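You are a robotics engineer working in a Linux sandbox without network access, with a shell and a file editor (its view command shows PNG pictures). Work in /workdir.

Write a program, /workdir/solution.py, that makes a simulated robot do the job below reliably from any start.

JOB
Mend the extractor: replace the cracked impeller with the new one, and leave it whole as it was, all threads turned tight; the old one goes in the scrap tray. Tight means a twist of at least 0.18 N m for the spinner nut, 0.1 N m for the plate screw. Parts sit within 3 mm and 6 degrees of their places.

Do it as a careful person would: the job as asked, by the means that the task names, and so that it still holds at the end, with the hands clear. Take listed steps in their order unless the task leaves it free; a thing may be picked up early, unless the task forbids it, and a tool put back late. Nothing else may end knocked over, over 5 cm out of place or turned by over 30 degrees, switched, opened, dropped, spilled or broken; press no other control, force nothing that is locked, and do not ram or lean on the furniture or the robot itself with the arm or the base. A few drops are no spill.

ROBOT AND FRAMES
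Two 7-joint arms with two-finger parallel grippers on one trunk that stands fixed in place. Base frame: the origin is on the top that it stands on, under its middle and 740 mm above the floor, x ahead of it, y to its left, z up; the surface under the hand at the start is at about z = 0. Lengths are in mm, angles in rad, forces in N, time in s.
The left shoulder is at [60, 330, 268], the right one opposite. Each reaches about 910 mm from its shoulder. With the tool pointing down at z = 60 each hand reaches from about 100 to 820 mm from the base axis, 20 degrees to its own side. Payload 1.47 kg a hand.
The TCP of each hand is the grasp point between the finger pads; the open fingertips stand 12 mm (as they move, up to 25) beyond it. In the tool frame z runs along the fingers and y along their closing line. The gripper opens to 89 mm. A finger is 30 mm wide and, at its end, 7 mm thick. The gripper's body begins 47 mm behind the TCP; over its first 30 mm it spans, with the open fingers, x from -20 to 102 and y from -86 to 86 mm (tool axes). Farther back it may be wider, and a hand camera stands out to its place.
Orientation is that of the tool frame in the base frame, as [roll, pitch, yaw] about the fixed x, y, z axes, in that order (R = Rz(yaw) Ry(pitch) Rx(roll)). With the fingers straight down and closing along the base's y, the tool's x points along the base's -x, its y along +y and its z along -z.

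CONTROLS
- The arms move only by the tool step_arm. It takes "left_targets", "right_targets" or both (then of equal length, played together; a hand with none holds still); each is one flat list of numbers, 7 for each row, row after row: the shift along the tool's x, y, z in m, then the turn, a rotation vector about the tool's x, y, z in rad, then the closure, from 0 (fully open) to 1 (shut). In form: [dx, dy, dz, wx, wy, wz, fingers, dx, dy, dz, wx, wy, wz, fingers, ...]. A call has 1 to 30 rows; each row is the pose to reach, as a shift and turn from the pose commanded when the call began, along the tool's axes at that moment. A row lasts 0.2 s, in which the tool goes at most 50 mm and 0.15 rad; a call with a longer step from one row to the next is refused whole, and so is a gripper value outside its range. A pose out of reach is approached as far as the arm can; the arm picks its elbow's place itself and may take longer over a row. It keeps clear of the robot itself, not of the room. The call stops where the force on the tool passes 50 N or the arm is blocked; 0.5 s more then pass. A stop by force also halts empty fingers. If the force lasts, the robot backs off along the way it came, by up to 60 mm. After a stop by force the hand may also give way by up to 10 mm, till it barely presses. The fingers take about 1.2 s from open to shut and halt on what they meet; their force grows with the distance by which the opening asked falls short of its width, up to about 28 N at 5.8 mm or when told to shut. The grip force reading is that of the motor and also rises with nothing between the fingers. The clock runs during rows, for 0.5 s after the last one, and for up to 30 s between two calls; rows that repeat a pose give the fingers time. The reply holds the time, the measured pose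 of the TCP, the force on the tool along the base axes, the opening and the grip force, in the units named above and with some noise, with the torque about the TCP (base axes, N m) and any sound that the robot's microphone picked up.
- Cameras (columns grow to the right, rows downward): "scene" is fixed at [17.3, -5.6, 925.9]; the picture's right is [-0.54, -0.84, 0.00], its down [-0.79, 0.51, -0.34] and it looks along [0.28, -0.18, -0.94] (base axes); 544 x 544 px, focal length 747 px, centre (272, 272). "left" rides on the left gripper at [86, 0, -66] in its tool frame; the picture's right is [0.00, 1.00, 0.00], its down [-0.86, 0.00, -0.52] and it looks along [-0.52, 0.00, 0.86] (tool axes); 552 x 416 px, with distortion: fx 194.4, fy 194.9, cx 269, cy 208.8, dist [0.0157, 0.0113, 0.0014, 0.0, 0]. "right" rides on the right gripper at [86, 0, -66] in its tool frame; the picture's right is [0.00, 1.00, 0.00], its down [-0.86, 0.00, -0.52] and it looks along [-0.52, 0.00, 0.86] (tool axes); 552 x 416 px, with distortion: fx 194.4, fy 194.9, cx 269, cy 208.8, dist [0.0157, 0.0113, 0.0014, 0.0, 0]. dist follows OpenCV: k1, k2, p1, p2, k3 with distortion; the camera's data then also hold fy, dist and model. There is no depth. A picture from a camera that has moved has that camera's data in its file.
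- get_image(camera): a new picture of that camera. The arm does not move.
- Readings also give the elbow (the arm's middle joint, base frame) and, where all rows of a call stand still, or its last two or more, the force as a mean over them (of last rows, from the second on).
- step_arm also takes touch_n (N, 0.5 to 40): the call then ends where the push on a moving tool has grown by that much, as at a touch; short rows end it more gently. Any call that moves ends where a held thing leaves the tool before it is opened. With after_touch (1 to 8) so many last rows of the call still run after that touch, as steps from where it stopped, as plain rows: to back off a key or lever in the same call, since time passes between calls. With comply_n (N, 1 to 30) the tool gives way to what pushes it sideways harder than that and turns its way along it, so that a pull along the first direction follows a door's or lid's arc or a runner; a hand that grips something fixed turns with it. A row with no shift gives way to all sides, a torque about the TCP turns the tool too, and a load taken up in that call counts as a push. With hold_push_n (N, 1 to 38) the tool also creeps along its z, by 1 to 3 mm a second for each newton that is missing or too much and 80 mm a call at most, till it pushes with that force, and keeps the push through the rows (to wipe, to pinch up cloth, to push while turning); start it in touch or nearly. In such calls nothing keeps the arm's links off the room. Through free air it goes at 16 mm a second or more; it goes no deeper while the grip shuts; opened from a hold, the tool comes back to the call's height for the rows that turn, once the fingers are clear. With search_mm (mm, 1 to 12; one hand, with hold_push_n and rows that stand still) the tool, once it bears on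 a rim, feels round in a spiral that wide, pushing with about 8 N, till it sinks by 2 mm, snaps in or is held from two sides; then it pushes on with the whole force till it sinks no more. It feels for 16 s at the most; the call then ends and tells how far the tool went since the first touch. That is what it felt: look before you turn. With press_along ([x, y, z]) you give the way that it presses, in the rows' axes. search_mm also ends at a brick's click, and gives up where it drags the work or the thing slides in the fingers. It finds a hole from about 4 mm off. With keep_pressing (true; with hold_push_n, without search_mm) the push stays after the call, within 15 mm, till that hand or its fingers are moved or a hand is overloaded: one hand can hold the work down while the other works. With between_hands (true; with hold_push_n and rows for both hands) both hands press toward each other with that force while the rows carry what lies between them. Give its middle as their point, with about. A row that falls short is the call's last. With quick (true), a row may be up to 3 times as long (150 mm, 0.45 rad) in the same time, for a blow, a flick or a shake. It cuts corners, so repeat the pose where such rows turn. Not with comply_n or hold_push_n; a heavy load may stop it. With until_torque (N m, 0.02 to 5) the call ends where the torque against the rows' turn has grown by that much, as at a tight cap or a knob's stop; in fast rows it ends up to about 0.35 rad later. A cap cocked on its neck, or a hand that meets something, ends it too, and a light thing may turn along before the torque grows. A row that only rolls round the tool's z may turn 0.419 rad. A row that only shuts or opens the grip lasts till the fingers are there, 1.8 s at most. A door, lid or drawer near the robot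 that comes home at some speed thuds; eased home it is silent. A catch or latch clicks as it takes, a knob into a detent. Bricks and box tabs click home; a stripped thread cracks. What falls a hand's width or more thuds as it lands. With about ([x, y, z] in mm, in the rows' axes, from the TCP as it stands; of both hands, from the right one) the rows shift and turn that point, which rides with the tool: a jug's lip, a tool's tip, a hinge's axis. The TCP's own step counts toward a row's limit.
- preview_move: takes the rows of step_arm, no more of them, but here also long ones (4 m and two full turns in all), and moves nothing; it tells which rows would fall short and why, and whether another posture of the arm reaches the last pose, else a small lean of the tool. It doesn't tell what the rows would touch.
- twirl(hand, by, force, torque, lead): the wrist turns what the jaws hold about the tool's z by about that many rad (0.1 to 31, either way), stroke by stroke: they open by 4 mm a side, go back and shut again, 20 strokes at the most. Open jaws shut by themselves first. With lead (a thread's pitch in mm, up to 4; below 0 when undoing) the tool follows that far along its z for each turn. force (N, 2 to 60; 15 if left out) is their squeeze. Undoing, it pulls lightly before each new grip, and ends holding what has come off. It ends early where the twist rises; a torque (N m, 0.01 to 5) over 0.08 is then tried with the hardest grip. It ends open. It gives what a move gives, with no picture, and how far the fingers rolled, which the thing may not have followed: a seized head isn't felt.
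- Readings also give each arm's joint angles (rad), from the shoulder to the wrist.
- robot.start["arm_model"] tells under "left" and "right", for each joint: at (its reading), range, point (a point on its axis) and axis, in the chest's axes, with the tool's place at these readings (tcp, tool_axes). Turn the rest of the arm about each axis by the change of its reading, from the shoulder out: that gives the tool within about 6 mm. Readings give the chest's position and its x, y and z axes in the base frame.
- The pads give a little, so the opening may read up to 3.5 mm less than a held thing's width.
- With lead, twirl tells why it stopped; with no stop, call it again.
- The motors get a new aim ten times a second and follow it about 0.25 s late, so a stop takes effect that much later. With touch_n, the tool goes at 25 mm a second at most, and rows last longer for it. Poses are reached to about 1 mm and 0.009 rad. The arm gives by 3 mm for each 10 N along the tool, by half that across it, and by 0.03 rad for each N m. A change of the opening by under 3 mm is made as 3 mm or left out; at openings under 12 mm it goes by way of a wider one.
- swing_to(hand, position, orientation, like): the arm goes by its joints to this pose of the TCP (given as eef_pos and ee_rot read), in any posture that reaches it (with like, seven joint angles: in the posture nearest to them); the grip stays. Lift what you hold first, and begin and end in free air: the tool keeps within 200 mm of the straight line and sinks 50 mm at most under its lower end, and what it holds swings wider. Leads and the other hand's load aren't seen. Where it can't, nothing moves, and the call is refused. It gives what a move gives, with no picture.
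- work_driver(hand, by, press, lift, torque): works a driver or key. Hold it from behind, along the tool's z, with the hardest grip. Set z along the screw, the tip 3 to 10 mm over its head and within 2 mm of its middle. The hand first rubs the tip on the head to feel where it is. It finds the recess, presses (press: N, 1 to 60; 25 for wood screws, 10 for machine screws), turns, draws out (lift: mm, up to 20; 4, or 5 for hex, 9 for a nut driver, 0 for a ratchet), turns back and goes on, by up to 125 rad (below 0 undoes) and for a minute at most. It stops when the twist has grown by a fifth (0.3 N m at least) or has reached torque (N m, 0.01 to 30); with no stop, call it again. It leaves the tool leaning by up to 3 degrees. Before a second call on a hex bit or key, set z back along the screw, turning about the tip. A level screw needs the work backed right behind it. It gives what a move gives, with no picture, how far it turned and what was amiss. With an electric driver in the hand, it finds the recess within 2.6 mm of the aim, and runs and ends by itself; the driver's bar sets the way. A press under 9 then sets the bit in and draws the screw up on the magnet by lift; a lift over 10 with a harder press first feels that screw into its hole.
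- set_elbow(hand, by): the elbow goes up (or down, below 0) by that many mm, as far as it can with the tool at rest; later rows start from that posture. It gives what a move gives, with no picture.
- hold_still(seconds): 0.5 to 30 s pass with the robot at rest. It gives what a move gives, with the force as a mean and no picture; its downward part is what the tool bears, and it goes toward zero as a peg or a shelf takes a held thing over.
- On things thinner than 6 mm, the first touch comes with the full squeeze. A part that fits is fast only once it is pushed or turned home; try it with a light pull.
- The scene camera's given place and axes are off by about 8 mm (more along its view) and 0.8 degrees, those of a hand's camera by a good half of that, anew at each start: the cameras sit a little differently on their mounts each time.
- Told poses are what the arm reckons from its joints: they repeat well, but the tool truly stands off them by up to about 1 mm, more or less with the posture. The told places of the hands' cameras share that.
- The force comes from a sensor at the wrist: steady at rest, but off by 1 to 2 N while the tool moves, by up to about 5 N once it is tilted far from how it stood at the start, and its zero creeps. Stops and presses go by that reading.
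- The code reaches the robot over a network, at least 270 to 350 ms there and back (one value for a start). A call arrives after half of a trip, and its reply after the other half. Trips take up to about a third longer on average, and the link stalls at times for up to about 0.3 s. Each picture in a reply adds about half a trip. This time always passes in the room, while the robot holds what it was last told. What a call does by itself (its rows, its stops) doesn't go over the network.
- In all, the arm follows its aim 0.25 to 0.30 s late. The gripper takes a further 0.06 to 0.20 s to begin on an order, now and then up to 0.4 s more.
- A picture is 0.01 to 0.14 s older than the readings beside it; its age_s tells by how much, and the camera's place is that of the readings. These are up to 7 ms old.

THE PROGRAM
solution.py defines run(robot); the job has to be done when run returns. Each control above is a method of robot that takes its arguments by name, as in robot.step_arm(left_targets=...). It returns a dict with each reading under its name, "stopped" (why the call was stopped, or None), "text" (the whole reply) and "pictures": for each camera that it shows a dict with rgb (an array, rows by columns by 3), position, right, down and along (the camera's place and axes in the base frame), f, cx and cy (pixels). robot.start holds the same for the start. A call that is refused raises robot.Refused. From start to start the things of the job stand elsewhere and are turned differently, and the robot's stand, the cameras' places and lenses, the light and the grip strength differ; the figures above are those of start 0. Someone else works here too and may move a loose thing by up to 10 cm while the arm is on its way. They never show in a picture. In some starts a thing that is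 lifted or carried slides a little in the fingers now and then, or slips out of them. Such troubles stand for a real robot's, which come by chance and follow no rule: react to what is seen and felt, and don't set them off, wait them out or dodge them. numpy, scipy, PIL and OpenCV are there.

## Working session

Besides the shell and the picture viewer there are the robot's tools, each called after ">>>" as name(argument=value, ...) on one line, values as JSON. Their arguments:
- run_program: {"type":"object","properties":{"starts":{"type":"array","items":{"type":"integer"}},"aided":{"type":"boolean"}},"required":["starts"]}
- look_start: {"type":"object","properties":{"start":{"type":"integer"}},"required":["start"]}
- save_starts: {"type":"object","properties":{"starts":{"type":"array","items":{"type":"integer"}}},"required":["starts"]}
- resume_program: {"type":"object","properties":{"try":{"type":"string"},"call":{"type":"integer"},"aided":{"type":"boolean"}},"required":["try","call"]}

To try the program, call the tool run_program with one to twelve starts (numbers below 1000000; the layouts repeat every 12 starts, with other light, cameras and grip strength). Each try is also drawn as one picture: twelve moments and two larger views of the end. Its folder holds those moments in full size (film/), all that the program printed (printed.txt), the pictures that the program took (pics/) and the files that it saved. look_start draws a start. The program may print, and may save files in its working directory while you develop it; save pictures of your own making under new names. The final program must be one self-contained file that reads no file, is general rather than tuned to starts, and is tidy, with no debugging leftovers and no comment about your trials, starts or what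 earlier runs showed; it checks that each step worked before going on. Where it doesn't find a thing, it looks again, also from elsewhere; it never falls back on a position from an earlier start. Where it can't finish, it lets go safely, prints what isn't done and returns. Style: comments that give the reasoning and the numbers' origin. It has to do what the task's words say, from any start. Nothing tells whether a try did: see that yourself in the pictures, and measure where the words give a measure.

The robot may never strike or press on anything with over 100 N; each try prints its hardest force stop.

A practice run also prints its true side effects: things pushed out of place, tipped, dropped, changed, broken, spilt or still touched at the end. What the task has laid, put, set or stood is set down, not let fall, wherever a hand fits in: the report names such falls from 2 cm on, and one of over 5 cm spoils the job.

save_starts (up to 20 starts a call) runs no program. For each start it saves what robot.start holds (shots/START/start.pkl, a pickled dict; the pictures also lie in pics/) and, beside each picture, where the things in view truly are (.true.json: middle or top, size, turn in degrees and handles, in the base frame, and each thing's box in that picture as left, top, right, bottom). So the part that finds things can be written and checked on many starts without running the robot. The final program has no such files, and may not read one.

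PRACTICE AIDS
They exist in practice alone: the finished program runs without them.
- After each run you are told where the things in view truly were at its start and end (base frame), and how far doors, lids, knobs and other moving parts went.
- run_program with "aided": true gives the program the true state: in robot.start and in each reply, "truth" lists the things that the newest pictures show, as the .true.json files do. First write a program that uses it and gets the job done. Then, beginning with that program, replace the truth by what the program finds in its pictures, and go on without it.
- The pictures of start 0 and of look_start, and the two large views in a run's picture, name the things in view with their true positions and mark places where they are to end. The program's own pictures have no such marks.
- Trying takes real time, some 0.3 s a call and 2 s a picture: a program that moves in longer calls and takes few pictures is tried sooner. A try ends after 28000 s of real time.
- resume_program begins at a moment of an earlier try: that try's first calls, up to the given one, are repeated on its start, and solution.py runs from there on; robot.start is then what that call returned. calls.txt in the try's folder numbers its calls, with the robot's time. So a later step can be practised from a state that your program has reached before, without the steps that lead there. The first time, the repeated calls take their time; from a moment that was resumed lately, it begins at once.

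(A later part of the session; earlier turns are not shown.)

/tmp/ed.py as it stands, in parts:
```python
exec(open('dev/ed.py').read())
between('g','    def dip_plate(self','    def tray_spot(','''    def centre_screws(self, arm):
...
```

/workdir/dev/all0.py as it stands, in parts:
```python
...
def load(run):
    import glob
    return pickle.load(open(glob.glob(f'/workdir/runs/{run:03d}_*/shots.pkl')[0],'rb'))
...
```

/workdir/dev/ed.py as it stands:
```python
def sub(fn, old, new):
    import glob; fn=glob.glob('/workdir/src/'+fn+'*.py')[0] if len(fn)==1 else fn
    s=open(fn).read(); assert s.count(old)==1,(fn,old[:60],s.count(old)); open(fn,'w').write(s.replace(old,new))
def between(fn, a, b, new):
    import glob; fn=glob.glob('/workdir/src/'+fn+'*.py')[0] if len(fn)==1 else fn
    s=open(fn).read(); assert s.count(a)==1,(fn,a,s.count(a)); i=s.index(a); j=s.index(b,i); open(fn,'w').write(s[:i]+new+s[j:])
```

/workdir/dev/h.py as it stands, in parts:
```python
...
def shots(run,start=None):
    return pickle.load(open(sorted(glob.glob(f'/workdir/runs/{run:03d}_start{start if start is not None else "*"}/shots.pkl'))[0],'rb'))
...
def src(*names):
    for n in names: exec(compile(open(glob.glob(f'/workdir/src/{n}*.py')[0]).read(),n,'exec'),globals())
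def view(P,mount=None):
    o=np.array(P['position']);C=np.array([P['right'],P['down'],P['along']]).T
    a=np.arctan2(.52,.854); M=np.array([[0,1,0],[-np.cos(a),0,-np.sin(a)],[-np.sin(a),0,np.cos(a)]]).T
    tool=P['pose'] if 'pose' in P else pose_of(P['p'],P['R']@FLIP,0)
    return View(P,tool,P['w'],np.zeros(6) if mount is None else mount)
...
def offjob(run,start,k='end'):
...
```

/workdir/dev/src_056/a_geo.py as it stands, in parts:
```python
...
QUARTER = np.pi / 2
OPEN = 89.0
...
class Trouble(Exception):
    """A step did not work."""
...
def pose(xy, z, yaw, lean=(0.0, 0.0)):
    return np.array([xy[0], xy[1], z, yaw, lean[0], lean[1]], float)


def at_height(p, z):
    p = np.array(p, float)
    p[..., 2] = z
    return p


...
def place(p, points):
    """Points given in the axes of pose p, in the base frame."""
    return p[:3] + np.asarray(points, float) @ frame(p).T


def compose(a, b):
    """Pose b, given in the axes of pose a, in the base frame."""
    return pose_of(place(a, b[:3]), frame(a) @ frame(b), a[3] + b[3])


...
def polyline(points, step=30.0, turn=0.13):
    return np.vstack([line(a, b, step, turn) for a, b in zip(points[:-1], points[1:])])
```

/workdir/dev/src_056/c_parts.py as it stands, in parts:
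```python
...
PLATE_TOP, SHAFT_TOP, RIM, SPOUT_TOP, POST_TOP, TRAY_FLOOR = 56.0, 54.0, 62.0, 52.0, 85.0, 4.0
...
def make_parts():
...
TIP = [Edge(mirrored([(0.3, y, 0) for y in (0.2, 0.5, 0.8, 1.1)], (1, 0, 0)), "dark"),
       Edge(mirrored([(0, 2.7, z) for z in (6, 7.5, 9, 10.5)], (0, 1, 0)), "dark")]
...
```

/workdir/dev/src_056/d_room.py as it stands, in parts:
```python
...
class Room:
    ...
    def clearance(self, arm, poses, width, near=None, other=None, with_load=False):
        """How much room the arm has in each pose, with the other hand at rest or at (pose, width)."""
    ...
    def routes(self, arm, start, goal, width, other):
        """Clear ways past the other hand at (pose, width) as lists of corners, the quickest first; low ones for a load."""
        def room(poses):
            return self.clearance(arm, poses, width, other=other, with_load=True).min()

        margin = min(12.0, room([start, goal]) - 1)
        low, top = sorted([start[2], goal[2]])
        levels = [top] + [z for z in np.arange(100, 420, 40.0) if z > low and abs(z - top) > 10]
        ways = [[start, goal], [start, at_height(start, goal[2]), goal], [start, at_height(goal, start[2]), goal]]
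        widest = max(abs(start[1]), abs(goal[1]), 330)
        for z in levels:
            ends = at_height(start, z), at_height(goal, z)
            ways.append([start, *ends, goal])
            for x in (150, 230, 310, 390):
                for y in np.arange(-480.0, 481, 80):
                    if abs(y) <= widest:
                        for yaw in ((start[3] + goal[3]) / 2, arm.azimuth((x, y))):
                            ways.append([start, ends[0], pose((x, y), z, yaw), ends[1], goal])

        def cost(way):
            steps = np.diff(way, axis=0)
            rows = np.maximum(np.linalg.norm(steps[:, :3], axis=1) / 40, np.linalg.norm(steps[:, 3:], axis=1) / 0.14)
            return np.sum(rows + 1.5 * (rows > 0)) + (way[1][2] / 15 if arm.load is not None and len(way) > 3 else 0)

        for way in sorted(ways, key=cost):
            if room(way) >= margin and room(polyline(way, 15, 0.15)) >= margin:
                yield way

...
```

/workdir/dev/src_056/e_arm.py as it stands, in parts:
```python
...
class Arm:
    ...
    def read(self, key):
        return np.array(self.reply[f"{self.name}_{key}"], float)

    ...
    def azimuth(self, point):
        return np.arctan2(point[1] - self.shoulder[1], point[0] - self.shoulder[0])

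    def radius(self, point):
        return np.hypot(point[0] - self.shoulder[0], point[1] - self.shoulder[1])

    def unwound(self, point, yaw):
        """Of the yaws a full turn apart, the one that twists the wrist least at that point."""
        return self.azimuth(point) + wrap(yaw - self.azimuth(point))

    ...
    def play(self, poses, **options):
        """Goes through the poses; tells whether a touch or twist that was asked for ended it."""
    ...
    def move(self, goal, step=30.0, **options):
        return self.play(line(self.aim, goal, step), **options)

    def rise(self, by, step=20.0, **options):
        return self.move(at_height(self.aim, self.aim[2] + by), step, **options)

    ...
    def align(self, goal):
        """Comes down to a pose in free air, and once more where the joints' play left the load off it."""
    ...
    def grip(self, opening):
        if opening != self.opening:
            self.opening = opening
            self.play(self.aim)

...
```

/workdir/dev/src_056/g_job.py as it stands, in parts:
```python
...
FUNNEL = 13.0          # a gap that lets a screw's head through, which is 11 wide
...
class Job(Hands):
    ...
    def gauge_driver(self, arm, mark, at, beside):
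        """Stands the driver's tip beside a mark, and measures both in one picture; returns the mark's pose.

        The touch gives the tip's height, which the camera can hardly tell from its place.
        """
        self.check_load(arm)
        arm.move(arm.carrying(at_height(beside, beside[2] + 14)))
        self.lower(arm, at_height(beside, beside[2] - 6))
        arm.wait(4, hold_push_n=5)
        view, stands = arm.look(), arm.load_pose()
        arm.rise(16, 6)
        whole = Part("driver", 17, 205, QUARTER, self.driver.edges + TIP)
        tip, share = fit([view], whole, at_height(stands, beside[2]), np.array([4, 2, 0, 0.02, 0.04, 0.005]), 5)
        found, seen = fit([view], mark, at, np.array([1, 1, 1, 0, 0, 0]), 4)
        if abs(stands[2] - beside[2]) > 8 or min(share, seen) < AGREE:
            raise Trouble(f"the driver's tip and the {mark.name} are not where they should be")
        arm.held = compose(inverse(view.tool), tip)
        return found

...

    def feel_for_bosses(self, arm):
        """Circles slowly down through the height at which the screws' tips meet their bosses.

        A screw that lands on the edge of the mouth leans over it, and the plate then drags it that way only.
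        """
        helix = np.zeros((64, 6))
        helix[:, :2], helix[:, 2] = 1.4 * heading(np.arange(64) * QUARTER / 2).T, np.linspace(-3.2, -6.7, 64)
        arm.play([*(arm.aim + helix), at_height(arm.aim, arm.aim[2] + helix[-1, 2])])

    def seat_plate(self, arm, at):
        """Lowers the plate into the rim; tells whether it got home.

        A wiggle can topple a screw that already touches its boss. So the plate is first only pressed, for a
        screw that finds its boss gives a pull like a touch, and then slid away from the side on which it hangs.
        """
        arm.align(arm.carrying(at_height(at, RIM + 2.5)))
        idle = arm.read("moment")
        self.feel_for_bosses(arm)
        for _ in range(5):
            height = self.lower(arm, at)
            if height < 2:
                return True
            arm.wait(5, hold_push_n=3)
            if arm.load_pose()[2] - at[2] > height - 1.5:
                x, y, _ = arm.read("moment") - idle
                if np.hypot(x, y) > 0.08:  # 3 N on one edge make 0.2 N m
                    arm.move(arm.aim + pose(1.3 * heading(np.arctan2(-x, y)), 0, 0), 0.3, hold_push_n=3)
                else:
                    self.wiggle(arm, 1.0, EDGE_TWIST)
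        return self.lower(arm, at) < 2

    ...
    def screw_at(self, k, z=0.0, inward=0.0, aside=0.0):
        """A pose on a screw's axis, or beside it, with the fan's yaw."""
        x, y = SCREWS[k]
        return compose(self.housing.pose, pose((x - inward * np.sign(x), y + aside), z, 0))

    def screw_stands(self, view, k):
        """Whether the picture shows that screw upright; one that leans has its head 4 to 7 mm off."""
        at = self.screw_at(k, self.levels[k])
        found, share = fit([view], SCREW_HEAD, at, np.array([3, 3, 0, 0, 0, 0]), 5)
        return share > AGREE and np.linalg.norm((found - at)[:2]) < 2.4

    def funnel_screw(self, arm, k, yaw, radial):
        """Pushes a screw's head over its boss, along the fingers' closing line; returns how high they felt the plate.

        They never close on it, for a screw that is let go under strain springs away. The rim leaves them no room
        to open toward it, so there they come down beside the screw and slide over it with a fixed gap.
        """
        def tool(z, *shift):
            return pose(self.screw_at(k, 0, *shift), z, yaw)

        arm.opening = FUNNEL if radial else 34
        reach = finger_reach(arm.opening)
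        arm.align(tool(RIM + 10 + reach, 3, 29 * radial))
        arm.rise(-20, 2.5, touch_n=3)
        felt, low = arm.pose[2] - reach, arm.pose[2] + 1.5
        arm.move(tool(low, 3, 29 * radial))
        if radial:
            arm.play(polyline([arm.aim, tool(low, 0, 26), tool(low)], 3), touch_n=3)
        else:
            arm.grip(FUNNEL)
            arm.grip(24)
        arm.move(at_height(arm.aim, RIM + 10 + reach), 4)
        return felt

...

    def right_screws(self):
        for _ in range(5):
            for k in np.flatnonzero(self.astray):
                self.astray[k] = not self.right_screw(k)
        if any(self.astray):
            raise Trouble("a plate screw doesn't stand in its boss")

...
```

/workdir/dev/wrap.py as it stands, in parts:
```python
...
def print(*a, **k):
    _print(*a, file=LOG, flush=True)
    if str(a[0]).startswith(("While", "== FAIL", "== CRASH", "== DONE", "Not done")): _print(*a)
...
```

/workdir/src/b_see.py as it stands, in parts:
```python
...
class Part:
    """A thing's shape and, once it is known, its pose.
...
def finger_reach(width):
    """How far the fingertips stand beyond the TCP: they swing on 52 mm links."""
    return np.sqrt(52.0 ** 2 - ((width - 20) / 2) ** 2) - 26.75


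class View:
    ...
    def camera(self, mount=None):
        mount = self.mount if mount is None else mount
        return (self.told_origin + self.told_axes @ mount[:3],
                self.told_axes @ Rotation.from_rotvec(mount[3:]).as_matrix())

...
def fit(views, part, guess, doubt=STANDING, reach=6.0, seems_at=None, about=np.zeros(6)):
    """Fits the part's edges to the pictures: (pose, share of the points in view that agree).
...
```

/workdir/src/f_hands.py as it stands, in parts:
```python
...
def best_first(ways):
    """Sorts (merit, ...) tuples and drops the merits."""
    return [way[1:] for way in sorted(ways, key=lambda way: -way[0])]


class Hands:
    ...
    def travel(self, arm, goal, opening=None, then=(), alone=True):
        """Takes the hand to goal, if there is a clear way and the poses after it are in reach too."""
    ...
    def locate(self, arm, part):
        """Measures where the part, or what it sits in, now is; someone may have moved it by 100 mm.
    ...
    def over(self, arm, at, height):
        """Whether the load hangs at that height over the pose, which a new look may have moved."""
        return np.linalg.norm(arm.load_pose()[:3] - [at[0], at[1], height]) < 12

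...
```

View /workdir/dev/o1.png

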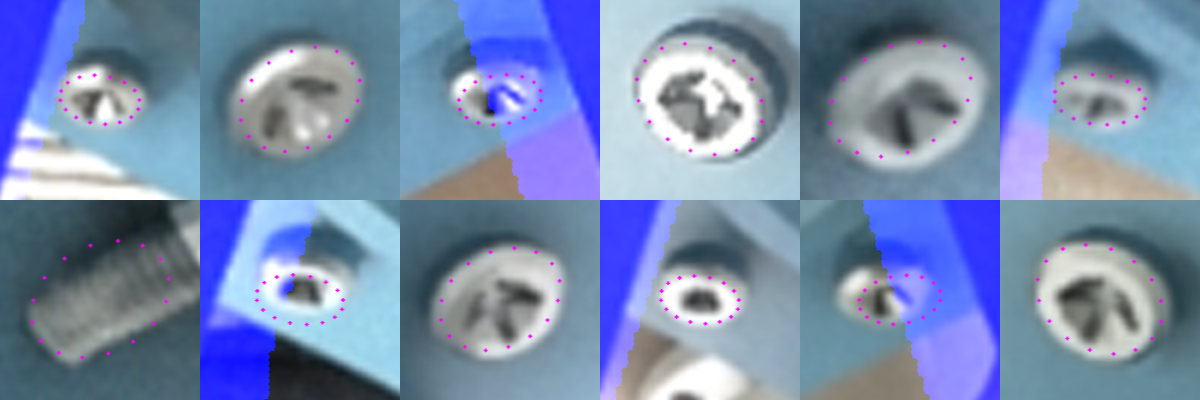

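View /workdir/dev/o2.png

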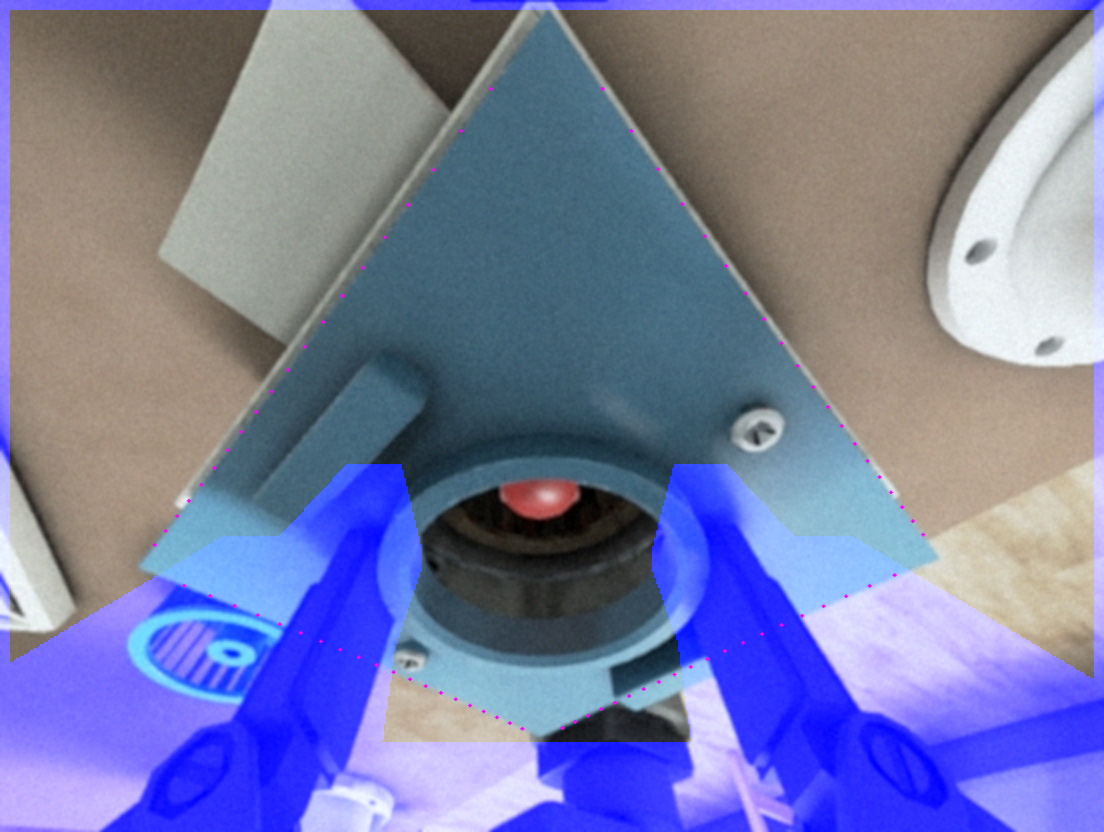

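```bash
cd /workdir && cat > dev/e108.py <<'E'
import h; from h import *
h.src(*'abcdefg'); from h import *
for st in range(192,204):
    try: job=offjob(54,st,3)
    except Exception as e: print(st,'no snap'); continue
    print(st%12,'fan',job.housing.pose[:2].round(),round(np.degrees(job.housing.pose[3])))
    for k in (0,1):
        at=job.screw_at(k); s=''
        for arm in job.arms:
            s+='  %s r%3.0f:'%(arm.name[0],arm.radius(at))
            for q in range(4):
                yaw=arm.unwound(at,at[3]+q*QUARTER)
                s+=' %s%4.0f'%('RT'[q%2],job.room.clearance(arm,[pose(at,z,yaw) for z in (140,82)],34,job.housing.pose).min())
        print('    k',k,s)
E
python3 dev/e108.py; grep -n "unreachable\|While" runs/056_start207/log.txt runs/056_start214/log.txt | cut -c1-260 | head -20
```

```text
0 fan [ 221. -171.] 258
    k 0   l r580: R  35 T  41 R  35 T  15  r r178: R -62 T -62 R -62 T -62
    k 1   l r474: R  80 T  69 R  74 T  69  r r279: R  62 T  69 R  80 T  69
1 fan [ 167. -151.] 330
    k 0   l r536: R  64 T  66 R  64 T  51  r r219: R  10 T  10 R  10 T  10
    k 1   l r454: R  25 T  33 R  25 T   2  r r216: R   6 T   6 R   6 T   6
2 fan [175. -97.] 283
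    k 0   l r503: R  45 T  52 R  19 T  25  r r216: R   6 T   6 R   6 T   6
    k 1   l r381: R  42 T  61 R  20 T  22  r r310: R  42 T  61 R  42 T  22
3 fan [ 165. -139.] 263
    k 0   l r539: R   2 T   2 R   2 T  -5  r r163: R -88 T -88 R -88 T -88
    k 1   l r424: R  57 T  80 R  55 T  31  r r276: R  46 T  80 R  57 T  31
4 fan [255. -61.] 51
    k 0   l r415: R  76 T  46 R  76 T  74  r r394: R  76 T  74 R  20 T  74
    k 1   l r466: R 103 T  71 R  60 T  92  r r271: R 110 T  75 R  21 T 110
5 fan [231. -49.] 250
    k 0   l r462: R  68 T  92 R  84 T  63  r r269: R  40 T 101 R 101 T  63
    k 1   l r374: R  62 T  47 R  62 T  47  r r389: R  33 T  47 R  62 T  47
6 fan [175. -47.] 324
    k 0   l r444: R  98 T  98 R  72 T  81  r r297: R  98 T  98 R  79 T  20
    k 1   l r347: R  22 T  14 R  18 T  14  r r326: R  22 T  14 R  18 T  14
7 fan [165. 121.] 264
    k 0   l r288: R  41 T  67 R  41 T  26  r r402: R  31 T  67 R  41 T  26
    k 1   l r185: R -49 T -49 R -49 T -49  r r523: R  20 T  23 R  20 T   7
8 fan [ 189. -135.] 315
    k 0   l r537: R  72 T  79 R  62 T  47  r r230: R  32 T  32 R  32 T  23
    k 1   l r431: R  63 T  40 R  24 T  36  r r253: R  65 T  40 R  24 T  40
9 fan [173. 113.] 263
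    k 0   l r297: R  31 T  72 R  46 T  26  r r397: R  30 T  71 R  46 T  26
    k 1   l r197: R -29 T -29 R -29 T -29  r r518: R  27 T  35 R  30 T  15
10 fan [ 152. -152.] 273
    k 0   l r551: R  -7 T  -6 R  -7 T -23  r r151: R-107 T-107 R-107 T-107
    k 1   l r430: R  46 T  35 R  32 T  35  r r255: R  46 T  35 R  46 T  35
11 fan [ 211. -187.] 273
    k 0   l r598: R  38 T  46 R  37 T  11  r r175: R -68 T -68 R -68 T -68
    k 1   l r479: R  82 T  68 R  42 T  67  r r253: R  74 T  68 R  74 T  68
runs/056_start207/log.txt:467:While x on: no hand can reach a plate screw.
runs/056_start207/log.txt:471:While x free: the left hand has no way back to its rest.
runs/056_start207/log.txt:472:While x on: no hand can reach a plate screw.
runs/056_start207/log.txt:475:While x free: the left hand has no way back to its rest.
runs/056_start207/log.txt:511:While x drop: the plate doesn't come free.
runs/056_start207/log.txt:515:While x free: the left hand has no way back to its rest.
runs/056_start214/log.txt:471:While x on: no hand can reach a plate screw.
runs/056_start214/log.txt:476:While x on: no hand can reach a plate screw.
```

```bash
cd /workdir && sed -n 455,478p runs/056_start207/log.txt | cut -c1-230; echo; sed -n 462,478p runs/056_start214/log.txt | cut -c1-200
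```

```text
  #307 t775 l seat_plate n5 h3 (165.6 -140.3 71.8 y-51.7 l-0.3,0.0) F[ 0.8 -2.3  0.2] Mz-0.01 w82.0 J27/55/123  
  #308 t776 l lower n1 t3 (165.6 -140.2 71.5 y-51.7 l-0.1,0.2) F[0.5 0.  0.3] Mz0.03 w82.0 J27/55/123 row 1 (left hand): the force on the tool changed by as much as w 
      screws [([174.0, -81.0, 57.0], [48.0, 66.0], 0), ([161.0, -204.0, 59.0], [47.0, 70.0], 41)]
X [33] SEATED helix=1 home=1 [(65, 3, 59, 41), (-58, 2, 57, 0)] [(52.0, 0)]
  #310 t778 l grip n1  (166.4 -139.6 71.6 y-51.7 l-0.1,0.2) F[0.2 0.3 0.2] Mz-0.01 w88.8 J27/55/123  
  #311 t780 l release n5  (166.5 -139.6 137.7 y-51.7 l-0.2,0.2) F[ 0.3  0.3 -0.3] Mz-0.01 w88.8 J18/64/121  
      screws [([174.0, -81.0, 57.0], [48.0, 66.0], 0), ([161.0, -204.0, 59.0], [47.0, 70.0], 41)]
    search housing (165.3 -141.2 0.0 y82.5 l0.0,0.0) 0.69
    fit[34] housing x1 (165.5 -140.2 0.0 y263.1 l0.0,0.0) share 1.00 moved 1.5 err [-0.65  0.75] dyaw 0.1 true z [0.0, 62.0] tilt 0
    fit[34] housing x1 (165.5 -140.2 0.0 y263.1 l0.0,0.0) share 1.00 moved 1.1 err [-0.65  0.75] dyaw 0.1 true z [0.0, 62.0] tilt 0
    fit[34] screw x1 (158.1 -200.9 62.6 y263.1 l0.0,0.0) share 0.00 moved 0.0 err [-2.91  3.07] dyaw 0.0 true z [47.0, 70.0] tilt 41
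    fit[34] screw x1 (173.5 -80.2 62.7 y263.1 l0.0,0.0) share 1.00 moved 1.0 err [-0.48  0.82] dyaw 0.0 true z [48.0, 66.0] tilt 0
While x on: no hand can reach a plate screw.
  #313 t782 l free_hands n1  (166.3 -139.6 137.4 y-51.7 l-0.1,0.2) F[ 0.2  0.3 -0.1] Mz-0.01 w88.8 J18/64/121  
  #314 t783 r free_hands n1  (310.0 -330.0 469.6 y25.9 l-0.0,0.0) F[-0.2  0.   0.1] Mz0.03 w55.2 J-35/2/107  
  #315 t785 l free_hands n7  (165.7 -139.9 204.3 y-51.7 l-0.2,0.2) F[0.5 0.2 0. ] Mz-0.01 w88.8 J11/73/116  
While x free: the left hand has no way back to its rest.
While x on: no hand can reach a plate screw.
  #316 t787 l free_hands n1  (165.3 -139.9 205.0 y-51.7 l-0.1,0.2) F[0.3 0.3 0. ] Mz-0.01 w88.8 J11/73/116  
  #317 t788 r free_hands n1  (310.0 -330.0 469.6 y25.9 l-0.0,0.0) F[-0.2 -0.1  0. ] Mz0.03 w55.2 J-35/2/107  
While x free: the left hand has no way back to its rest.
  #319 t792 l travel n11  (399.7 79.9 109.5 y-68.5 l-0.2,-0.1) F[0.1 0.4 0.2] Mz-0.02 w62.0 J2/52/136  
      screws [([174.0, -81.0, 57.0], [48.0, 66.0], 0), ([161.0, -204.0, 59.0], [47.0, 70.0], 41)]
    search grille (397.6 82.4 0.0 y20.6 l0.0,0.0) 0.61

X [33] SEATED helix=0 home=1 [(58, 2, 59, 41), (-65, 3, 58, 41)] [(52.0, 0)]
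  #315 t793 l grip n1  (151.6 -152.2 71.9 y47.3 l-0.1,0.1) F[ 0.  -0.1  0.5] Mz0.01 w88.8 J-33/119/120  
  #316 t795 l release n5  (152.2 -152.3 138.1 y47.3 l-0.1,0.1) F[0.1 0.1 0.3] Mz0.02 w88.8 J-27/108/118  
      screws [([152.0, -88.0, 58.0], [47.0, 70.0], 41), ([157.0, -210.0, 59.0], [47.0, 70.0], 41)]
    search housing (152.0 -153.6 0.0 y3.4 l0.0,0.0) 0.74
    fit[34] housing x1 (151.8 -153.3 0.0 y272.5 l0.0,0.0) share 0.99 moved 0.4 err [-1.17 -1.72] dyaw 0.5 true z [0.0, 62.0] tilt 0
    fit[34] housing x1 (151.8 -153.3 0.0 y272.5 l0.0,0.0) share 0.99 moved 0.4 err [-1.17 -1.72] dyaw 0.5 true z [0.0, 62.0] tilt 0
    fit[34] screw x1 (154.4 -211.9 62.6 y272.5 l0.0,0.0) share 0.38 moved 2.5 err [-2.56 -1.92] dyaw 0.0 true z [47.0, 70.0] tilt 41
    fit[34] screw x1 (149.2 -92.2 62.9 y272.5 l0.0,0.0) share 0.00 moved 0.0 err [-2.79 -4.17] dyaw 0.0 true z [47.0, 70.0] tilt 41
While x on: no hand can reach a plate screw.
  #318 t797 l free_hands n1  (152.4 -152.1 137.7 y47.3 l-0.1,0.1) F[ 0.1 -0.1  0.4] Mz0.01 w88.8 J-27/108/118  
  #319 t798 r free_hands n1  (311.9 -329.0 467.9 y25.9 l0.0,0.2) F[ 0.4 -0.3  0.3] Mz0.00 w54.7 J-35/0/107  
  #320 t800 l free_hands n7  (153.1 -152.0 204.3 y47.3 l0.0,0.1) F[0.1 0.2 0.6] Mz0.00 w88.8 J-22/100/113  
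  #322 t805 l travel n17  (312.4 329.5 469.8 y-25.9 l0.5,0.0) F[ 0.  -0.1  0.4] Mz0.01 w88.8 J-36/-11/106  
While x on: no hand can reach a plate screw.
  #323 t806 l free_hands n1  (313.9 328.9 469.6 y-25.9 l0.5,0.0) F[-0.1 -0.1  0.4] Mz0.00 w88.8 J-35/-11/106  
  #324 t807 r free_hands n1  (312.4 -328.6 467.0 y25.9 l0.0,0.2) F[ 0.4 -0.5  0.3] Mz0.00 w54.7 J-35/0/108  
```

```bash
cd /workdir && cat > dev/e109.py <<'E'
import h; from h import *
h.src(*'abcdefg'); from h import *
job=offjob(56,207,'end'); L,R=job.arms
print(job.room.easel, job.room.walls, [(p.name,None if p.pose is None else p.pose[:4]) for p in job.room.parts])
for z in (137,170,204,240):
    st=pose((165.7,-139.9),z,np.radians(-51.7))
    other=(R.rest,55)
    print(z, job.room.clearance(L,[st,L.rest],89,other=other), len(list(islice(job.room.routes(L,st,L.rest,89,other),8))))
st=pose((165.7,-139.9),204,np.radians(-51.7))
for way in islice(job.room.routes(L,st,L.rest,89,other),8): print(np.array(way)[:,:4].round(1).tolist())
for p in ([166,-140,400],[166,-140,470],[250,-50,204],[250,-50,300]): print(p, job.room.clearance(L,polyline([st,pose(p,p[2],st[3])],20),89,other=other))
E
python3 dev/e109.py; grep -n "way back" -B3 runs/05[46]_start*/log.txt | grep -v 207 | cut -c1-200 | head
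```

```text
[ 400.   -290.      0.      0.16    0.      0.  ] (np.float64(-760.0), np.float64(480.0), np.float64(645.0)) [('housing', array([ 165.5 , -140.12,    0.  ,    4.59])), ('grille', array([400.09,  79.65,   0.  ,  -1.71])), ('plate', None), ('nut', None), ('old impeller', None), ('new impeller', array([219.98,  40.66,   0.  ,  -1.06])), ('tray', array([ 239.12, -435.87,    0.  ,    1.82])), ('stand', array([  50.31, -498.18,    0.  ,   -1.06])), ('driver', None)]
137 [37.37 68.12] 8
170 [21.52 68.12] 8
204 [ 7.84 68.12] 0
240 [ 6.26 68.12] 8
[166, -140, 400] [ 5.17  6.85 12.65 21.88 33.72 45.29 54.91 61.32 68.87 70.31]
[166, -140, 470] [ 5.18  6.62 11.95 20.58 31.76 43.78 52.64 59.79 66.54 72.98 65.67 61.32 48.62 34.65]
[250, -50, 204] [ 24.94  42.18  59.51  76.9   94.34 111.8  107.21]
[250, -50, 300] [ 20.96  35.86  51.96  68.87  86.35 103.13  96.34  90.51]
--
```

```bash
cd /workdir && cat >> dev/e109.py <<'E'
way=[st,at_height(L.rest,204),L.rest]; print(job.room.clearance(L,polyline(way,25),89,other=other).round(0))
E
python3 dev/e109.py | tail -2
cat > /tmp/p.py <<'E'
exec(open('dev/ed.py').read())
sub('d',"levels = [top] + [z for z in np.arange(100, 420, 40.0) if z > low and abs(z - top) > 10]",
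        "levels = [top] + [z for z in (*np.arange(100, 420, 40.0), start[2]) if z >= low and abs(z - top) > 10]")
E
python3 /tmp/p.py; python3 dev/e109.py | sed -n 2,8p
```

```text
[250, -50, 300] [ 20.96  35.86  51.96  68.87  86.35 103.13  96.34  90.51]
[ 30.  53.  76.  84.  66.  48.  32.  18.   5.  -4. -11. -13. -11.  -5.   6.  20.  37.  56.  75.  68.  68.  68.  68.  68.  68.  68.  68.  68.  68.  68.  68.]
137 [37.37 68.12] 8
170 [21.52 68.12] 8
204 [ 7.84 68.12] 8
240 [ 6.26 68.12] 8
[[165.7, -139.9, 204.0, -0.9], [165.7, -139.9, 204.0, -0.9], [310.0, 160.0, 204.0, -0.7], [310.0, 330.0, 204.0, -0.4], [310.0, 330.0, 470.0, -0.4]]
[[165.7, -139.9, 204.0, -0.9], [165.7, -139.9, 204.0, -0.9], [310.0, 160.0, 204.0, -0.6], [310.0, 330.0, 204.0, -0.4], [310.0, 330.0, 470.0, -0.4]]
[[165.7, -139.9, 204.0, -0.9], [165.7, -139.9, 204.0, -0.9], [310.0, 80.0, 204.0, -0.7], [310.0, 330.0, 204.0, -0.4], [310.0, 330.0, 470.0, -0.4]]
```

```bash
cd /workdir && cat > /tmp/p.py <<'E'
exec(open('dev/ed.py').read())
between('g','    def feel_for_bosses(self, arm):','    def seat_plate(self','')
sub('g',"        self.feel_for_bosses(arm)\n","")
between('g','    def funnel_screw(self','    def right_screws(self','''    def funnel_screw(self, arm, k, over, radial):
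        """Pushes a screw's head over its boss, along the fingers' closing line; returns how high they felt the plate.

        They never close on it, for a screw that is let go under strain springs away. The rim leaves them no room
        to open toward it, so there they come down beside the screw and slide over it with a fixed gap.
        The pose over gives the hand's yaw, and its lean toward the fan's middle.
        """
        def tool(z, inward=0.0, aside=0.0):
            return pose(self.screw_at(k, 0, inward + lean * reach, aside), z, over[3], over[4:])

        arm.opening = FUNNEL if radial else 34
        reach, lean = finger_reach(arm.opening), np.hypot(*over[4:])
        arm.align(tool(RIM + 10 + reach, 3, 29 * radial))
        arm.rise(-20, 2.5, touch_n=3)
        felt, low = arm.pose[2] - reach - 15 * lean, arm.pose[2] + 1.5  # a leaning finger touches with its corner
        arm.move(tool(low, 3, 29 * radial))
        if radial:
            arm.play(polyline([arm.aim, tool(low, 0, 26), tool(low)], 3), touch_n=3)
        else:
            arm.grip(FUNNEL)
            arm.grip(24)
        arm.move(at_height(arm.aim, RIM + 10 + reach), 4)
        return felt

    def right_screw(self, k):
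        """Funnels a screw from two sides in turn; tells whether it and the plate were already right.

        The hand leans inward only where the screw is near the other arm's base.
        """
        ways, at = [], self.screw_at(k)
        inward = (self.screw_at(k, inward=1) - at)[:2]
        for arm, turn, quarter, lean in product(self.arms, (0, np.pi), (QUARTER, -QUARTER), (0, 0.06, 0.12)):
            middle = arm.unwound(at, at[3] + turn + quarter / 2)
            tools = np.array([pose(at, z, middle + t * quarter, lean * inward) for z in (140, 82) for t in (-0.5, 0.5)])
            room = self.room.clearance(arm, tools, 34, self.housing.pose).min()
            if room > 5:
                merit = min(room, 30) - 4 * abs(middle - arm.azimuth(at)) - arm.radius(at) / 40 + 10 * arm.at_work
                ways.append((merit - 400 * lean, arm, tools))
        arm, tools = next(((arm, tools) for arm, tools in best_first(ways) if self.travel(arm, tools[0], 34, tools[1:])),
                          (None, None))
        if arm is None:
            raise Trouble("no hand can reach a plate screw")
        stands = self.screw_stands(self.locate(arm, self.housing), k)
        if np.hypot(*(self.screw_at(k) - arm.aim)[:2]) > 12:
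            return False  # the fan isn't where it was
        right = self.funnel_screw(arm, k, tools[0], False) < PLATE_TOP + 2 and stands
        if not right:
            self.funnel_screw(arm, k, tools[1], True)
            self.funnel_screw(arm, k, tools[0], False)
        arm.move(at_height(arm.aim, 140), 15)
        return right

''')
sub('g','''        tip, share = fit([view], whole, at_height(stands, beside[2]), np.array([4, 2, 0, 0.02, 0.04, 0.005]), 5)
''','''        # A wrong height means a swivel in the fingers, or a slide that was mistaken for one along the line of sight.
        sight = view.tool[:3] - view.camera()[0]
        guesses = at_height(stands, beside[2]), stands + np.r_[sight * (beside[2] - stands[2]) / sight[2], 0, 0, 0]
        tip, share = max((fit([view], whole, guess, np.array([4, 2, 0, 0.02, 0.04, 0.005]), 5) for guess in guesses),
                         key=lambda result: result[1])
''')
sub('g',"if abs(stands[2] - beside[2]) > 8 or","if abs(stands[2] - beside[2]) > 12 or")
E
python3 /tmp/p.py; grep -n "driver\|While" runs/056_start217/log.txt | cut -c1-210 | head -70
```

```text
100:While undoing the plate screws: no hand can reach the driver.
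117:    fit[17] driver x1 (135.2 -465.6 98.2 y-84.6 l0.1,0.0) share 0.85 moved 2.0 err [-0.63  5.44] dyaw 3.4 true z [99.0, 305.0] tilt 87
118:    fit[17] driver x1 (135.2 -465.3 98.7 y-84.6 l0.1,-0.3) share 0.85 moved 1.8 err [-0.61  5.17] dyaw 3.4 true z [99.0, 305.0] tilt 87
119:    fit[17] driver x1 (135.2 -467.9 101.5 y-84.6 l0.1,0.0) share 0.75 moved 7.3 err [-0.6   3.15] dyaw 3.4 true z [99.0, 305.0] tilt 87
120:    fit[17] driver x1 (135.6 -470.8 100.6 y-84.6 l-0.1,1.7) share 0.75 moved 10.2 err [-0.58  3.3 ] dyaw 3.4 true z [99.0, 305.0] tilt 87
121:    fit[17] driver x1 (135.2 -465.7 98.3 y-84.6 l0.1,0.0) share 0.85 moved 6.8 err [-0.62  5.29] dyaw 3.4 true z [99.0, 305.0] tilt 87
122:    fit[17] driver x1 (135.1 -464.8 99.8 y-84.6 l0.2,-1.0) share 0.80 moved 7.7 err [-0.6   4.44] dyaw 3.4 true z [99.0, 305.0] tilt 87
129:    fit[19] driver x1 (221.2 -171.2 76.2 y-91.6 l-0.0,-0.1) share 0.91 moved 9.3 err [1.09 8.55] dyaw -2.6 true z [83.0, 288.0] tilt 91
130:    fit[19] driver x1 (221.1 -168.6 79.6 y-91.6 l-0.1,-2.6) share 0.90 moved 11.7 err [0.9  6.85] dyaw -2.6 true z [83.0, 288.0] tilt 91
131:    fit[19] driver x1 (221.2 -171.1 76.2 y-91.6 l-0.0,-0.1) share 0.91 moved 4.5 err [1.09 8.66] dyaw -2.6 true z [83.0, 288.0] tilt 91
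132:    fit[19] driver x1 (221.2 -169.2 78.8 y-91.6 l-0.1,-2.0) share 0.91 moved 5.1 err [0.96 7.3 ] dyaw -2.6 true z [83.0, 288.0] tilt 91
133:    fit[19] driver x1 (220.4 -186.1 77.6 y-91.8 l-0.0,-0.1) share 0.00 moved 0.0 err [ 0.33 -6.39] dyaw -2.8 true z [83.0, 288.0] tilt 91
134:    fit[19] driver x1 (220.4 -186.1 77.6 y-91.8 l-0.0,-0.1) share 0.00 moved 0.0 err [ 0.33 -6.39] dyaw -2.8 true z [83.0, 288.0] tilt 91
135:  #95 t185 r gauge_driver n1  (226.4 -176.8 247.4 y-92.2 l-0.4,-8.4) F[-0.1 -0.5 -1. ] Mz-0.02 w31.6 J-85/36/152  
137:  #97 t189 r gauge_driver n4 h5 (226.7 -176.1 226.0 y-92.2 l-0.3,-8.3) F[-0.6 -0.8  4.5] Mz-0.01 w31.6 J-87/39/155  
139:  #99 t191 r gauge_driver n3  (226.0 -176.7 240.2 y-92.2 l-0.4,-8.4) F[-0.2 -0.2 -1.2] Mz-0.01 w31.6 J-85/37/153  
140:    fit[20] driver x1 (227.4 -164.5 56.0 y-92.0 l0.0,-0.0) share 0.45 moved 2.2 err [ 0.47 10.45] dyaw -1.0 true z [56.0, 260.0] tilt 90
142:While undoing the plate screws: the driver's tip and the screw are not where they should be.
152:    fit[22] driver x1 (136.1 -466.8 99.8 y-84.4 l-0.1,0.1) share 0.90 moved 0.7 err [-0.09  8.34] dyaw 3.6 true z [107.0, 312.0] tilt 90
153:    fit[22] driver x1 (136.1 -466.3 100.5 y-84.4 l-0.1,-0.4) share 0.90 moved 1.0 err [-0.08  7.95] dyaw 3.6 true z [107.0, 312.0] tilt 90
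154:    fit[22] driver x1 (136.1 -466.7 99.7 y-84.4 l-0.1,0.1) share 0.90 moved 5.7 err [-0.1   8.43] dyaw 3.6 true z [107.0, 312.0] tilt 90
155:    fit[22] driver x1 (136.2 -466.8 99.6 y-84.4 l-0.2,0.1) share 0.90 moved 5.8 err [-0.07  8.48] dyaw 3.6 true z [107.0, 312.0] tilt 90
156:    fit[22] driver x1 (136.1 -466.9 99.8 y-84.4 l-0.1,0.1) share 0.90 moved 6.2 err [-0.09  8.26] dyaw 3.6 true z [107.0, 312.0] tilt 90
157:    fit[22] driver x1 (136.0 -465.8 101.4 y-84.4 l-0.1,-1.0) share 0.90 moved 7.6 err [-0.06  7.42] dyaw 3.6 true z [107.0, 312.0] tilt 90
158:  #107 t204 r gauge_driver n1  (145.9 -474.5 277.0 y-84.7 l0.8,-8.2) F[-0.3  0.  -1.1] Mz-0.01 w31.6 J-59/-9/150  
160:  #109 t209 r gauge_driver n4 h5 (145.7 -475.5 255.0 y-84.8 l0.7,-8.4) F[-0.6  0.6  4.1] Mz-0.01 w31.6 J-59/-9/154  
162:  #111 t211 r gauge_driver n3  (145.4 -475.3 269.1 y-84.7 l0.7,-8.2) F[-0.2 -0.4 -1.1] Mz-0.01 w31.6 J-59/-9/151  
163:    fit[23] driver x1 (144.5 -463.4 85.0 y-84.5 l-0.1,-0.1) share 0.42 moved 2.6 err [-1.77 11.32] dyaw -0.5 true z [85.0, 289.0] tilt 91
165:While freeing the hands: the driver's tip and the bore are not where they should be.
175:    fit[25] driver x1 (136.4 -466.1 99.1 y-84.3 l-0.1,0.1) share 0.90 moved 0.1 err [0.16 8.98] dyaw 1.7 true z [107.0, 311.0] tilt 90
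176:    fit[25] driver x1 (136.4 -466.0 99.4 y-84.3 l-0.1,-0.1) share 0.90 moved 0.4 err [0.17 8.87] dyaw 1.7 true z [107.0, 311.0] tilt 90
177:    fit[25] driver x1 (136.4 -466.0 99.1 y-84.3 l-0.1,0.1) share 0.90 moved 5.8 err [0.16 9.09] dyaw 1.7 true z [107.0, 311.0] tilt 90
178:    fit[25] driver x1 (136.5 -466.5 98.5 y-84.3 l-0.2,0.5) share 0.90 moved 6.3 err [0.18 9.4 ] dyaw 1.7 true z [107.0, 311.0] tilt 90
179:    fit[25] driver x1 (136.4 -466.2 99.2 y-84.3 l-0.1,0.1) share 0.90 moved 6.1 err [0.16 8.9 ] dyaw 1.7 true z [107.0, 311.0] tilt 90
180:    fit[25] driver x1 (136.3 -465.5 100.2 y-84.4 l-0.1,-0.7) share 0.90 moved 7.0 err [0.16 8.34] dyaw 1.6 true z [107.0, 311.0] tilt 90
181:  #119 t219 r gauge_driver n1  (145.1 -475.1 276.7 y-85.2 l0.7,-8.2) F[-0.4 -0.2 -1. ] Mz-0.01 w31.6 J-59/-9/150  
183:  #121 t223 r gauge_driver n4 h5 (145.2 -475.2 254.9 y-85.3 l0.6,-8.4) F[-0.6  0.4  4.3] Mz0.00 w31.6 J-59/-9/154  
185:  #123 t225 r gauge_driver n3  (145.1 -475.1 268.9 y-85.2 l0.6,-8.2) F[-0.3 -0.1 -1.2] Mz-0.02 w31.6 J-59/-9/151  
186:    fit[26] driver x1 (144.3 -463.3 85.0 y-84.8 l-0.1,-0.1) share 0.42 moved 2.3 err [-0.84 10.44] dyaw 0.2 true z [85.0, 289.0] tilt 91
188:While freeing the hands: the driver's tip and the bore are not where they should be.
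198:    fit[28] driver x1 (135.9 -466.0 99.7 y-84.7 l-0.1,0.1) share 0.90 moved 0.2 err [0.71 9.12] dyaw -0.7 true z [107.0, 311.0] tilt 90
199:    fit[28] driver x1 (136.0 -465.9 99.8 y-84.7 l-0.1,-0.0) share 0.90 moved 0.3 err [0.73 9.06] dyaw -0.7 true z [107.0, 311.0] tilt 90
200:    fit[28] driver x1 (135.9 -465.9 99.6 y-84.7 l-0.1,0.1) share 0.90 moved 6.0 err [0.71 9.19] dyaw -0.7 true z [107.0, 311.0] tilt 90
201:    fit[28] driver x1 (136.0 -466.4 98.9 y-84.7 l-0.2,0.6) share 0.90 moved 6.6 err [0.73 9.56] dyaw -0.7 true z [107.0, 311.0] tilt 90
202:    fit[28] driver x1 (135.9 -466.1 99.7 y-84.7 l-0.1,0.1) share 0.90 moved 5.9 err [0.71 9.04] dyaw -0.7 true z [107.0, 311.0] tilt 90
203:    fit[28] driver x1 (135.9 -465.4 100.6 y-84.7 l-0.1,-0.6) share 0.90 moved 6.7 err [0.72 8.55] dyaw -0.7 true z [107.0, 311.0] tilt 90
204:  #131 t233 r gauge_driver n1  (144.5 -474.6 276.2 y-85.2 l0.8,-8.2) F[-0.3  0.2 -0.9] Mz-0.02 w31.6 J-59/-9/150  
206:  #133 t238 r gauge_driver n4 h5 (145.0 -474.9 254.9 y-85.2 l0.8,-8.3) F[-0.3  0.6  4.2] Mz0.00 w31.6 J-59/-9/154  
208:  #135 t239 r gauge_driver n3  (144.9 -474.9 268.7 y-85.2 l0.8,-8.2) F[-0.3  0.2 -1. ] Mz-0.02 w31.6 J-59/-9/151  
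209:    fit[29] driver x1 (143.5 -462.8 85.0 y-84.5 l0.1,0.0) share 0.42 moved 2.9 err [-1.36 11.24] dyaw -22.5 true z [85.0, 289.0] tilt 90
211:While freeing the hands: the driver's tip and the bore are not where they should be.
```

```bash
cd /workdir && cat > dev/e110.py <<'E'
import h; from h import *
h.src('a','b','c','d'); from h import *
import re
parts={p.name:p for p in make_parts()}; drv=parts['driver']
whole = Part("driver", 17, 205, QUARTER, drv.edges + TIP)
big=0;n=0;worst=0
for run in (54,56):
  for f in sorted(glob.glob(f'/workdir/runs/{run:03d}_start*/shots.pkl')):
    st=int(re.findall(r'start(\d+)',f)[0]); S=pickle.load(open(f,'rb'))
    for k,P in enumerate(S):
        if P['who'][-1]!='gauge_driver': continue
        v=view(P,P['mount']); stands=compose(v.tool,P['held']); z=85. if 'stow_driver' in P['who'] else 56.
        sight=v.tool[:3]-v.camera()[0]
        gs=at_height(stands,z), stands+np.r_[sight*(z-stands[2])/sight[2],0,0,0]
        R=[fit([v],whole,g,np.array([4,2,0,0.02,0.04,0.005]),5) for g in gs]
        d=np.linalg.norm((R[0][0]-R[1][0])[:3]); n+=1
        t=[t for t in P['truth'] if t['name']=='cross screwdriver' and 'centre' in t]
        if d>0.4 or abs(stands[2]-z)>4:
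            print(run,st,k,'dz %.1f'%(stands[2]-z),*['share %.2f err %s'%(s,(place(p,(0,0,102.5))[:2]-t[0]['centre'][:2]).round(1) if t else '') for p,s in R],'apart %.1f'%d)
print(n)
E
python3 dev/e110.py
cat > dev/e111.py <<'E'
import h; from h import *
h.src(*'abcdefg'); from h import *
for st in range(192,204):
    job=offjob(54,st,3); out=[]
    for k in (0,1):
        at=job.screw_at(k); inward=(job.screw_at(k,inward=1)-at)[:2]; ways=[]
        for arm, turn, quarter, lean in product(job.arms, (0, np.pi), (QUARTER, -QUARTER), (0, 0.06, 0.12)):
            middle = arm.unwound(at, at[3] + turn + quarter / 2)
            tools = np.array([pose(at, z, middle + t * quarter, lean * inward) for z in (140, 82) for t in (-0.5, 0.5)])
            room = job.room.clearance(arm, tools, 34, job.housing.pose).min()
            if room>5:
                route=any(job.room.routes(arm,arm.rest,tools[0],34,(arm.other.rest,OPEN))) if len(ways)<0 else ''
                ways.append((min(room, 30) - 4 * abs(middle - arm.azimuth(at)) - arm.radius(at) / 40 - 400*lean,arm,tools,lean,room))
        b=best_first(ways)
        arm,tools,lean,room=b[0]
        out.append('%d ways; %s lean %.2f room %.0f route %s back %s'%(len(b),arm.name[0],lean,room,any(job.room.routes(arm,arm.rest,tools[0],34,(arm.other.rest,OPEN))),any(job.room.routes(arm,tools[0],arm.rest,34,(arm.other.rest,OPEN)))))
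    print(st%12,*out,sep=' | ')
E
python3 dev/e111.py
```

```text
54 192 63 dz -4.8 share 0.89 err [2.  2.5] share 0.59 err [0.7 0.7] apart 0.4
54 194 20 dz -3.7 share 0.86 err [0.3 4.9] share 0.37 err [ 3.4 -5.2] apart 15.7
54 194 59 dz -4.4 share 0.83 err [4.3 0.1] share 0.49 err [-5.2 -2.8] apart 14.1
54 197 24 dz -1.6 share 0.91 err [ 3.7 -0.7] share 0.82 err [ 3.9 -1.1] apart 3.3
54 198 26 dz -3.7 share 0.91 err [ 3.7 -0.4] share 0.91 err [ 3.9 -1.3] apart 5.0
54 198 98 dz -5.5 share 0.83 err [ 1.7 -4. ] share 0.00 err [-4.5 -5.9] apart 12.2
54 201 54 dz -3.7 share 0.79 err [-4.5 -0. ] share 0.52 err [-4.1  0.9] apart 5.1
54 202 30 dz -3.5 share 0.81 err [-1.   4.9] share 0.81 err [-0.4  3.9] apart 5.5
56 206 23 dz -2.7 share 0.83 err [-2.1  5. ] share 0.54 err [1.1 0.2] apart 6.5
56 215 35 dz -2.9 share 0.90 err [-0.1  3.3] share 0.80 err [-0.2  3.1] apart 0.7
56 217 20 dz -7.4 share 0.45 err [ 0.5 10.5] share 0.31 err [-2.7 -5.6] apart 14.9
56 217 23 dz -7.8 share 0.42 err [-1.8 11.3] share 0.36 err [ 1.5 -4.3] apart 14.2
56 217 26 dz -7.8 share 0.42 err [-0.8 10.4] share 0.00 err [ 1.6 -4.7] apart 15.3
56 217 29 dz -7.8 share 0.42 err [-1.4 11.2] share 0.42 err [ 2.2 -4.7] apart 14.9
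126
0 | 9 ways; l lean 0.00 room 35 route True back True | 18 ways; r lean 0.00 room 69 route True back True
1 | 12 ways; l lean 0.00 room 51 route True back True | 6 ways; l lean 0.00 room 25 route True back True
2 | 21 ways; l lean 0.00 room 45 route True back True | 21 ways; r lean 0.00 room 42 route True back True
3 | 5 ways; l lean 0.06 room 7 route True back True | 18 ways; r lean 0.00 room 57 route True back True
4 | 21 ways; l lean 0.00 room 74 route True back True | 21 ways; r lean 0.00 room 75 route True back True
5 | 18 ways; r lean 0.00 room 101 route True back True | 18 ways; l lean 0.00 room 47 route True back True
6 | 20 ways; r lean 0.00 room 79 route True back True | 18 ways; l lean 0.00 room 14 route True back True
7 | 18 ways; l lean 0.00 room 41 route True back True | 9 ways; r lean 0.00 room 20 route True back True
8 | 21 ways; r lean 0.00 room 32 route True back True | 18 ways; r lean 0.00 room 40 route True back True
9 | 18 ways; l lean 0.00 room 31 route True back True | 13 ways; r lean 0.00 room 30 route True back TrueTraceback (most recent call last):
  File "/workdir/dev/e111.py", line 15, in <module>
    arm,tools,lean,room=b[0]
                        ~^^^
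IndexError: list index out of range
```

```bash
cd /workdir && cat > dev/e112.py <<'E'
import h; from h import *
h.src(*'abcdefg'); from h import *
for st in (195,202):
    job=offjob(54,st,3); arm=job.arms[0]; at=job.screw_at(0); inward=(job.screw_at(0,inward=1)-at)[:2]
    for lean in (0,0.06,0.12,0.18,0.24,0.3):
        s=''
        for q in range(4):
            yaw=arm.unwound(at,at[3]+q*QUARTER)
            s+=' %s %s'%('RT'[q%2],job.room.clearance(arm,[pose(at,z,yaw,lean*inward) for z in (140,110,82)],34,job.housing.pose).round())
        print(st%12,lean,s)
E
python3 dev/e112.py
sed -i 's/gs=at_height(stands,z), .*/gs=[at_height(stands+np.r_[f*sight*(z-stands[2])\/sight[2],0,0,0],z) for f in (0,0.3,0.6)]/; s/if d>0.4 or abs(stands\[2\]-z)>4/if abs(stands[2]-z)>3.6/' dev/e110.py; python3 dev/e110.py
```

```text
3 0  R [2. 3. 3.] T [2. 3. 3.] R [2. 3. 3.] T [-5.  3.  3.]
3 0.06  R [7. 9. 9.] T [7. 9. 9.] R [7. 9. 9.] T [1. 9. 9.]
3 0.12  R [11. 15. 16.] T [11. 15. 16.] R [11. 15. 16.] T [ 7. 15. 16.]
3 0.18  R [16. 19. 19.] T [16. 22. 24.] R [16. 22. 24.] T [13. 22. 24.]
3 0.24  R [19. 22. 22.] T [20. 28. 31.] R [20. 28. 31.] T [19. 28. 31.]
3 0.3  R [18. 26. 26.] T [22. 33. 39.] R [24. 33. 39.] T [22. 33. 39.]
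10 0  R [-7. -6. -5.] T [-6. -6. -5.] R [-7. -6. -5.] T [-23.  -6.  -5.]
10 0.06  R [-5. -2. -1.] T [-3. -2. -1.] R [-5. -2. -1.] T [-19.  -2.  -1.]
10 0.12  R [-2.  3.  3.] T [-0.  3.  3.] R [-2.  3.  3.] T [-15.   2.   3.]
10 0.18  R [1. 8. 9.] T [3. 8. 9.] R [1. 8. 9.] T [-10.   7.   9.]
10 0.24  R [ 4. 14. 15.] T [ 7. 14. 15.] R [ 4. 14. 15.] T [-4. 12. 15.]
10 0.3  R [ 7. 18. 22.] T [11. 18. 22.] R [ 7. 18. 22.] T [ 1. 17. 22.]
54 192 63 dz -4.8 share 0.89 err [2.  2.5] share 0.89 err [2.  2.4] share 0.89 err [2.  2.4] apart 0.0
54 194 20 dz -3.7 share 0.86 err [0.3 4.9] share 0.74 err [0.5 4. ] share 0.86 err [0.6 4.1] apart 4.3
54 194 59 dz -4.4 share 0.83 err [4.3 0.1] share 0.63 err [ 3.3 -0.1] share 0.51 err [ 0.8 -0.2] apart 4.5
54 198 26 dz -3.7 share 0.91 err [ 3.7 -0.4] share 0.91 err [ 3.7 -0.4] share 0.91 err [ 3.7 -0.4] apart 0.0
54 198 98 dz -5.5 share 0.83 err [ 1.7 -4. ] share 0.83 err [ 1.7 -4. ] share 0.64 err [ 0.9 -4.3] apart 0.0
54 201 54 dz -3.7 share 0.79 err [-4.5 -0. ] share 0.79 err [-4.5 -0. ] share 0.79 err [-4.5 -0. ] apart 0.0
56 217 20 dz -7.4 share 0.45 err [ 0.5 10.5] share 0.61 err [0.1 2.9] share 0.64 err [0.2 2.8] apart 4.5
56 217 23 dz -7.8 share 0.42 err [-1.8 11.3] share 0.61 err [-0.6  3.5] share 0.65 err [-0.8  2.5] apart 5.0
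56 217 26 dz -7.8 share 0.42 err [-0.8 10.4] share 0.57 err [0.3 2.8] share 0.45 err [0.1 0.6] apart 4.7
56 217 29 dz -7.8 share 0.42 err [-1.4 11.2] share 0.59 err [-0.3  3.4] share 0.53 err [-0.9  1.1] apart 5.2
126
```

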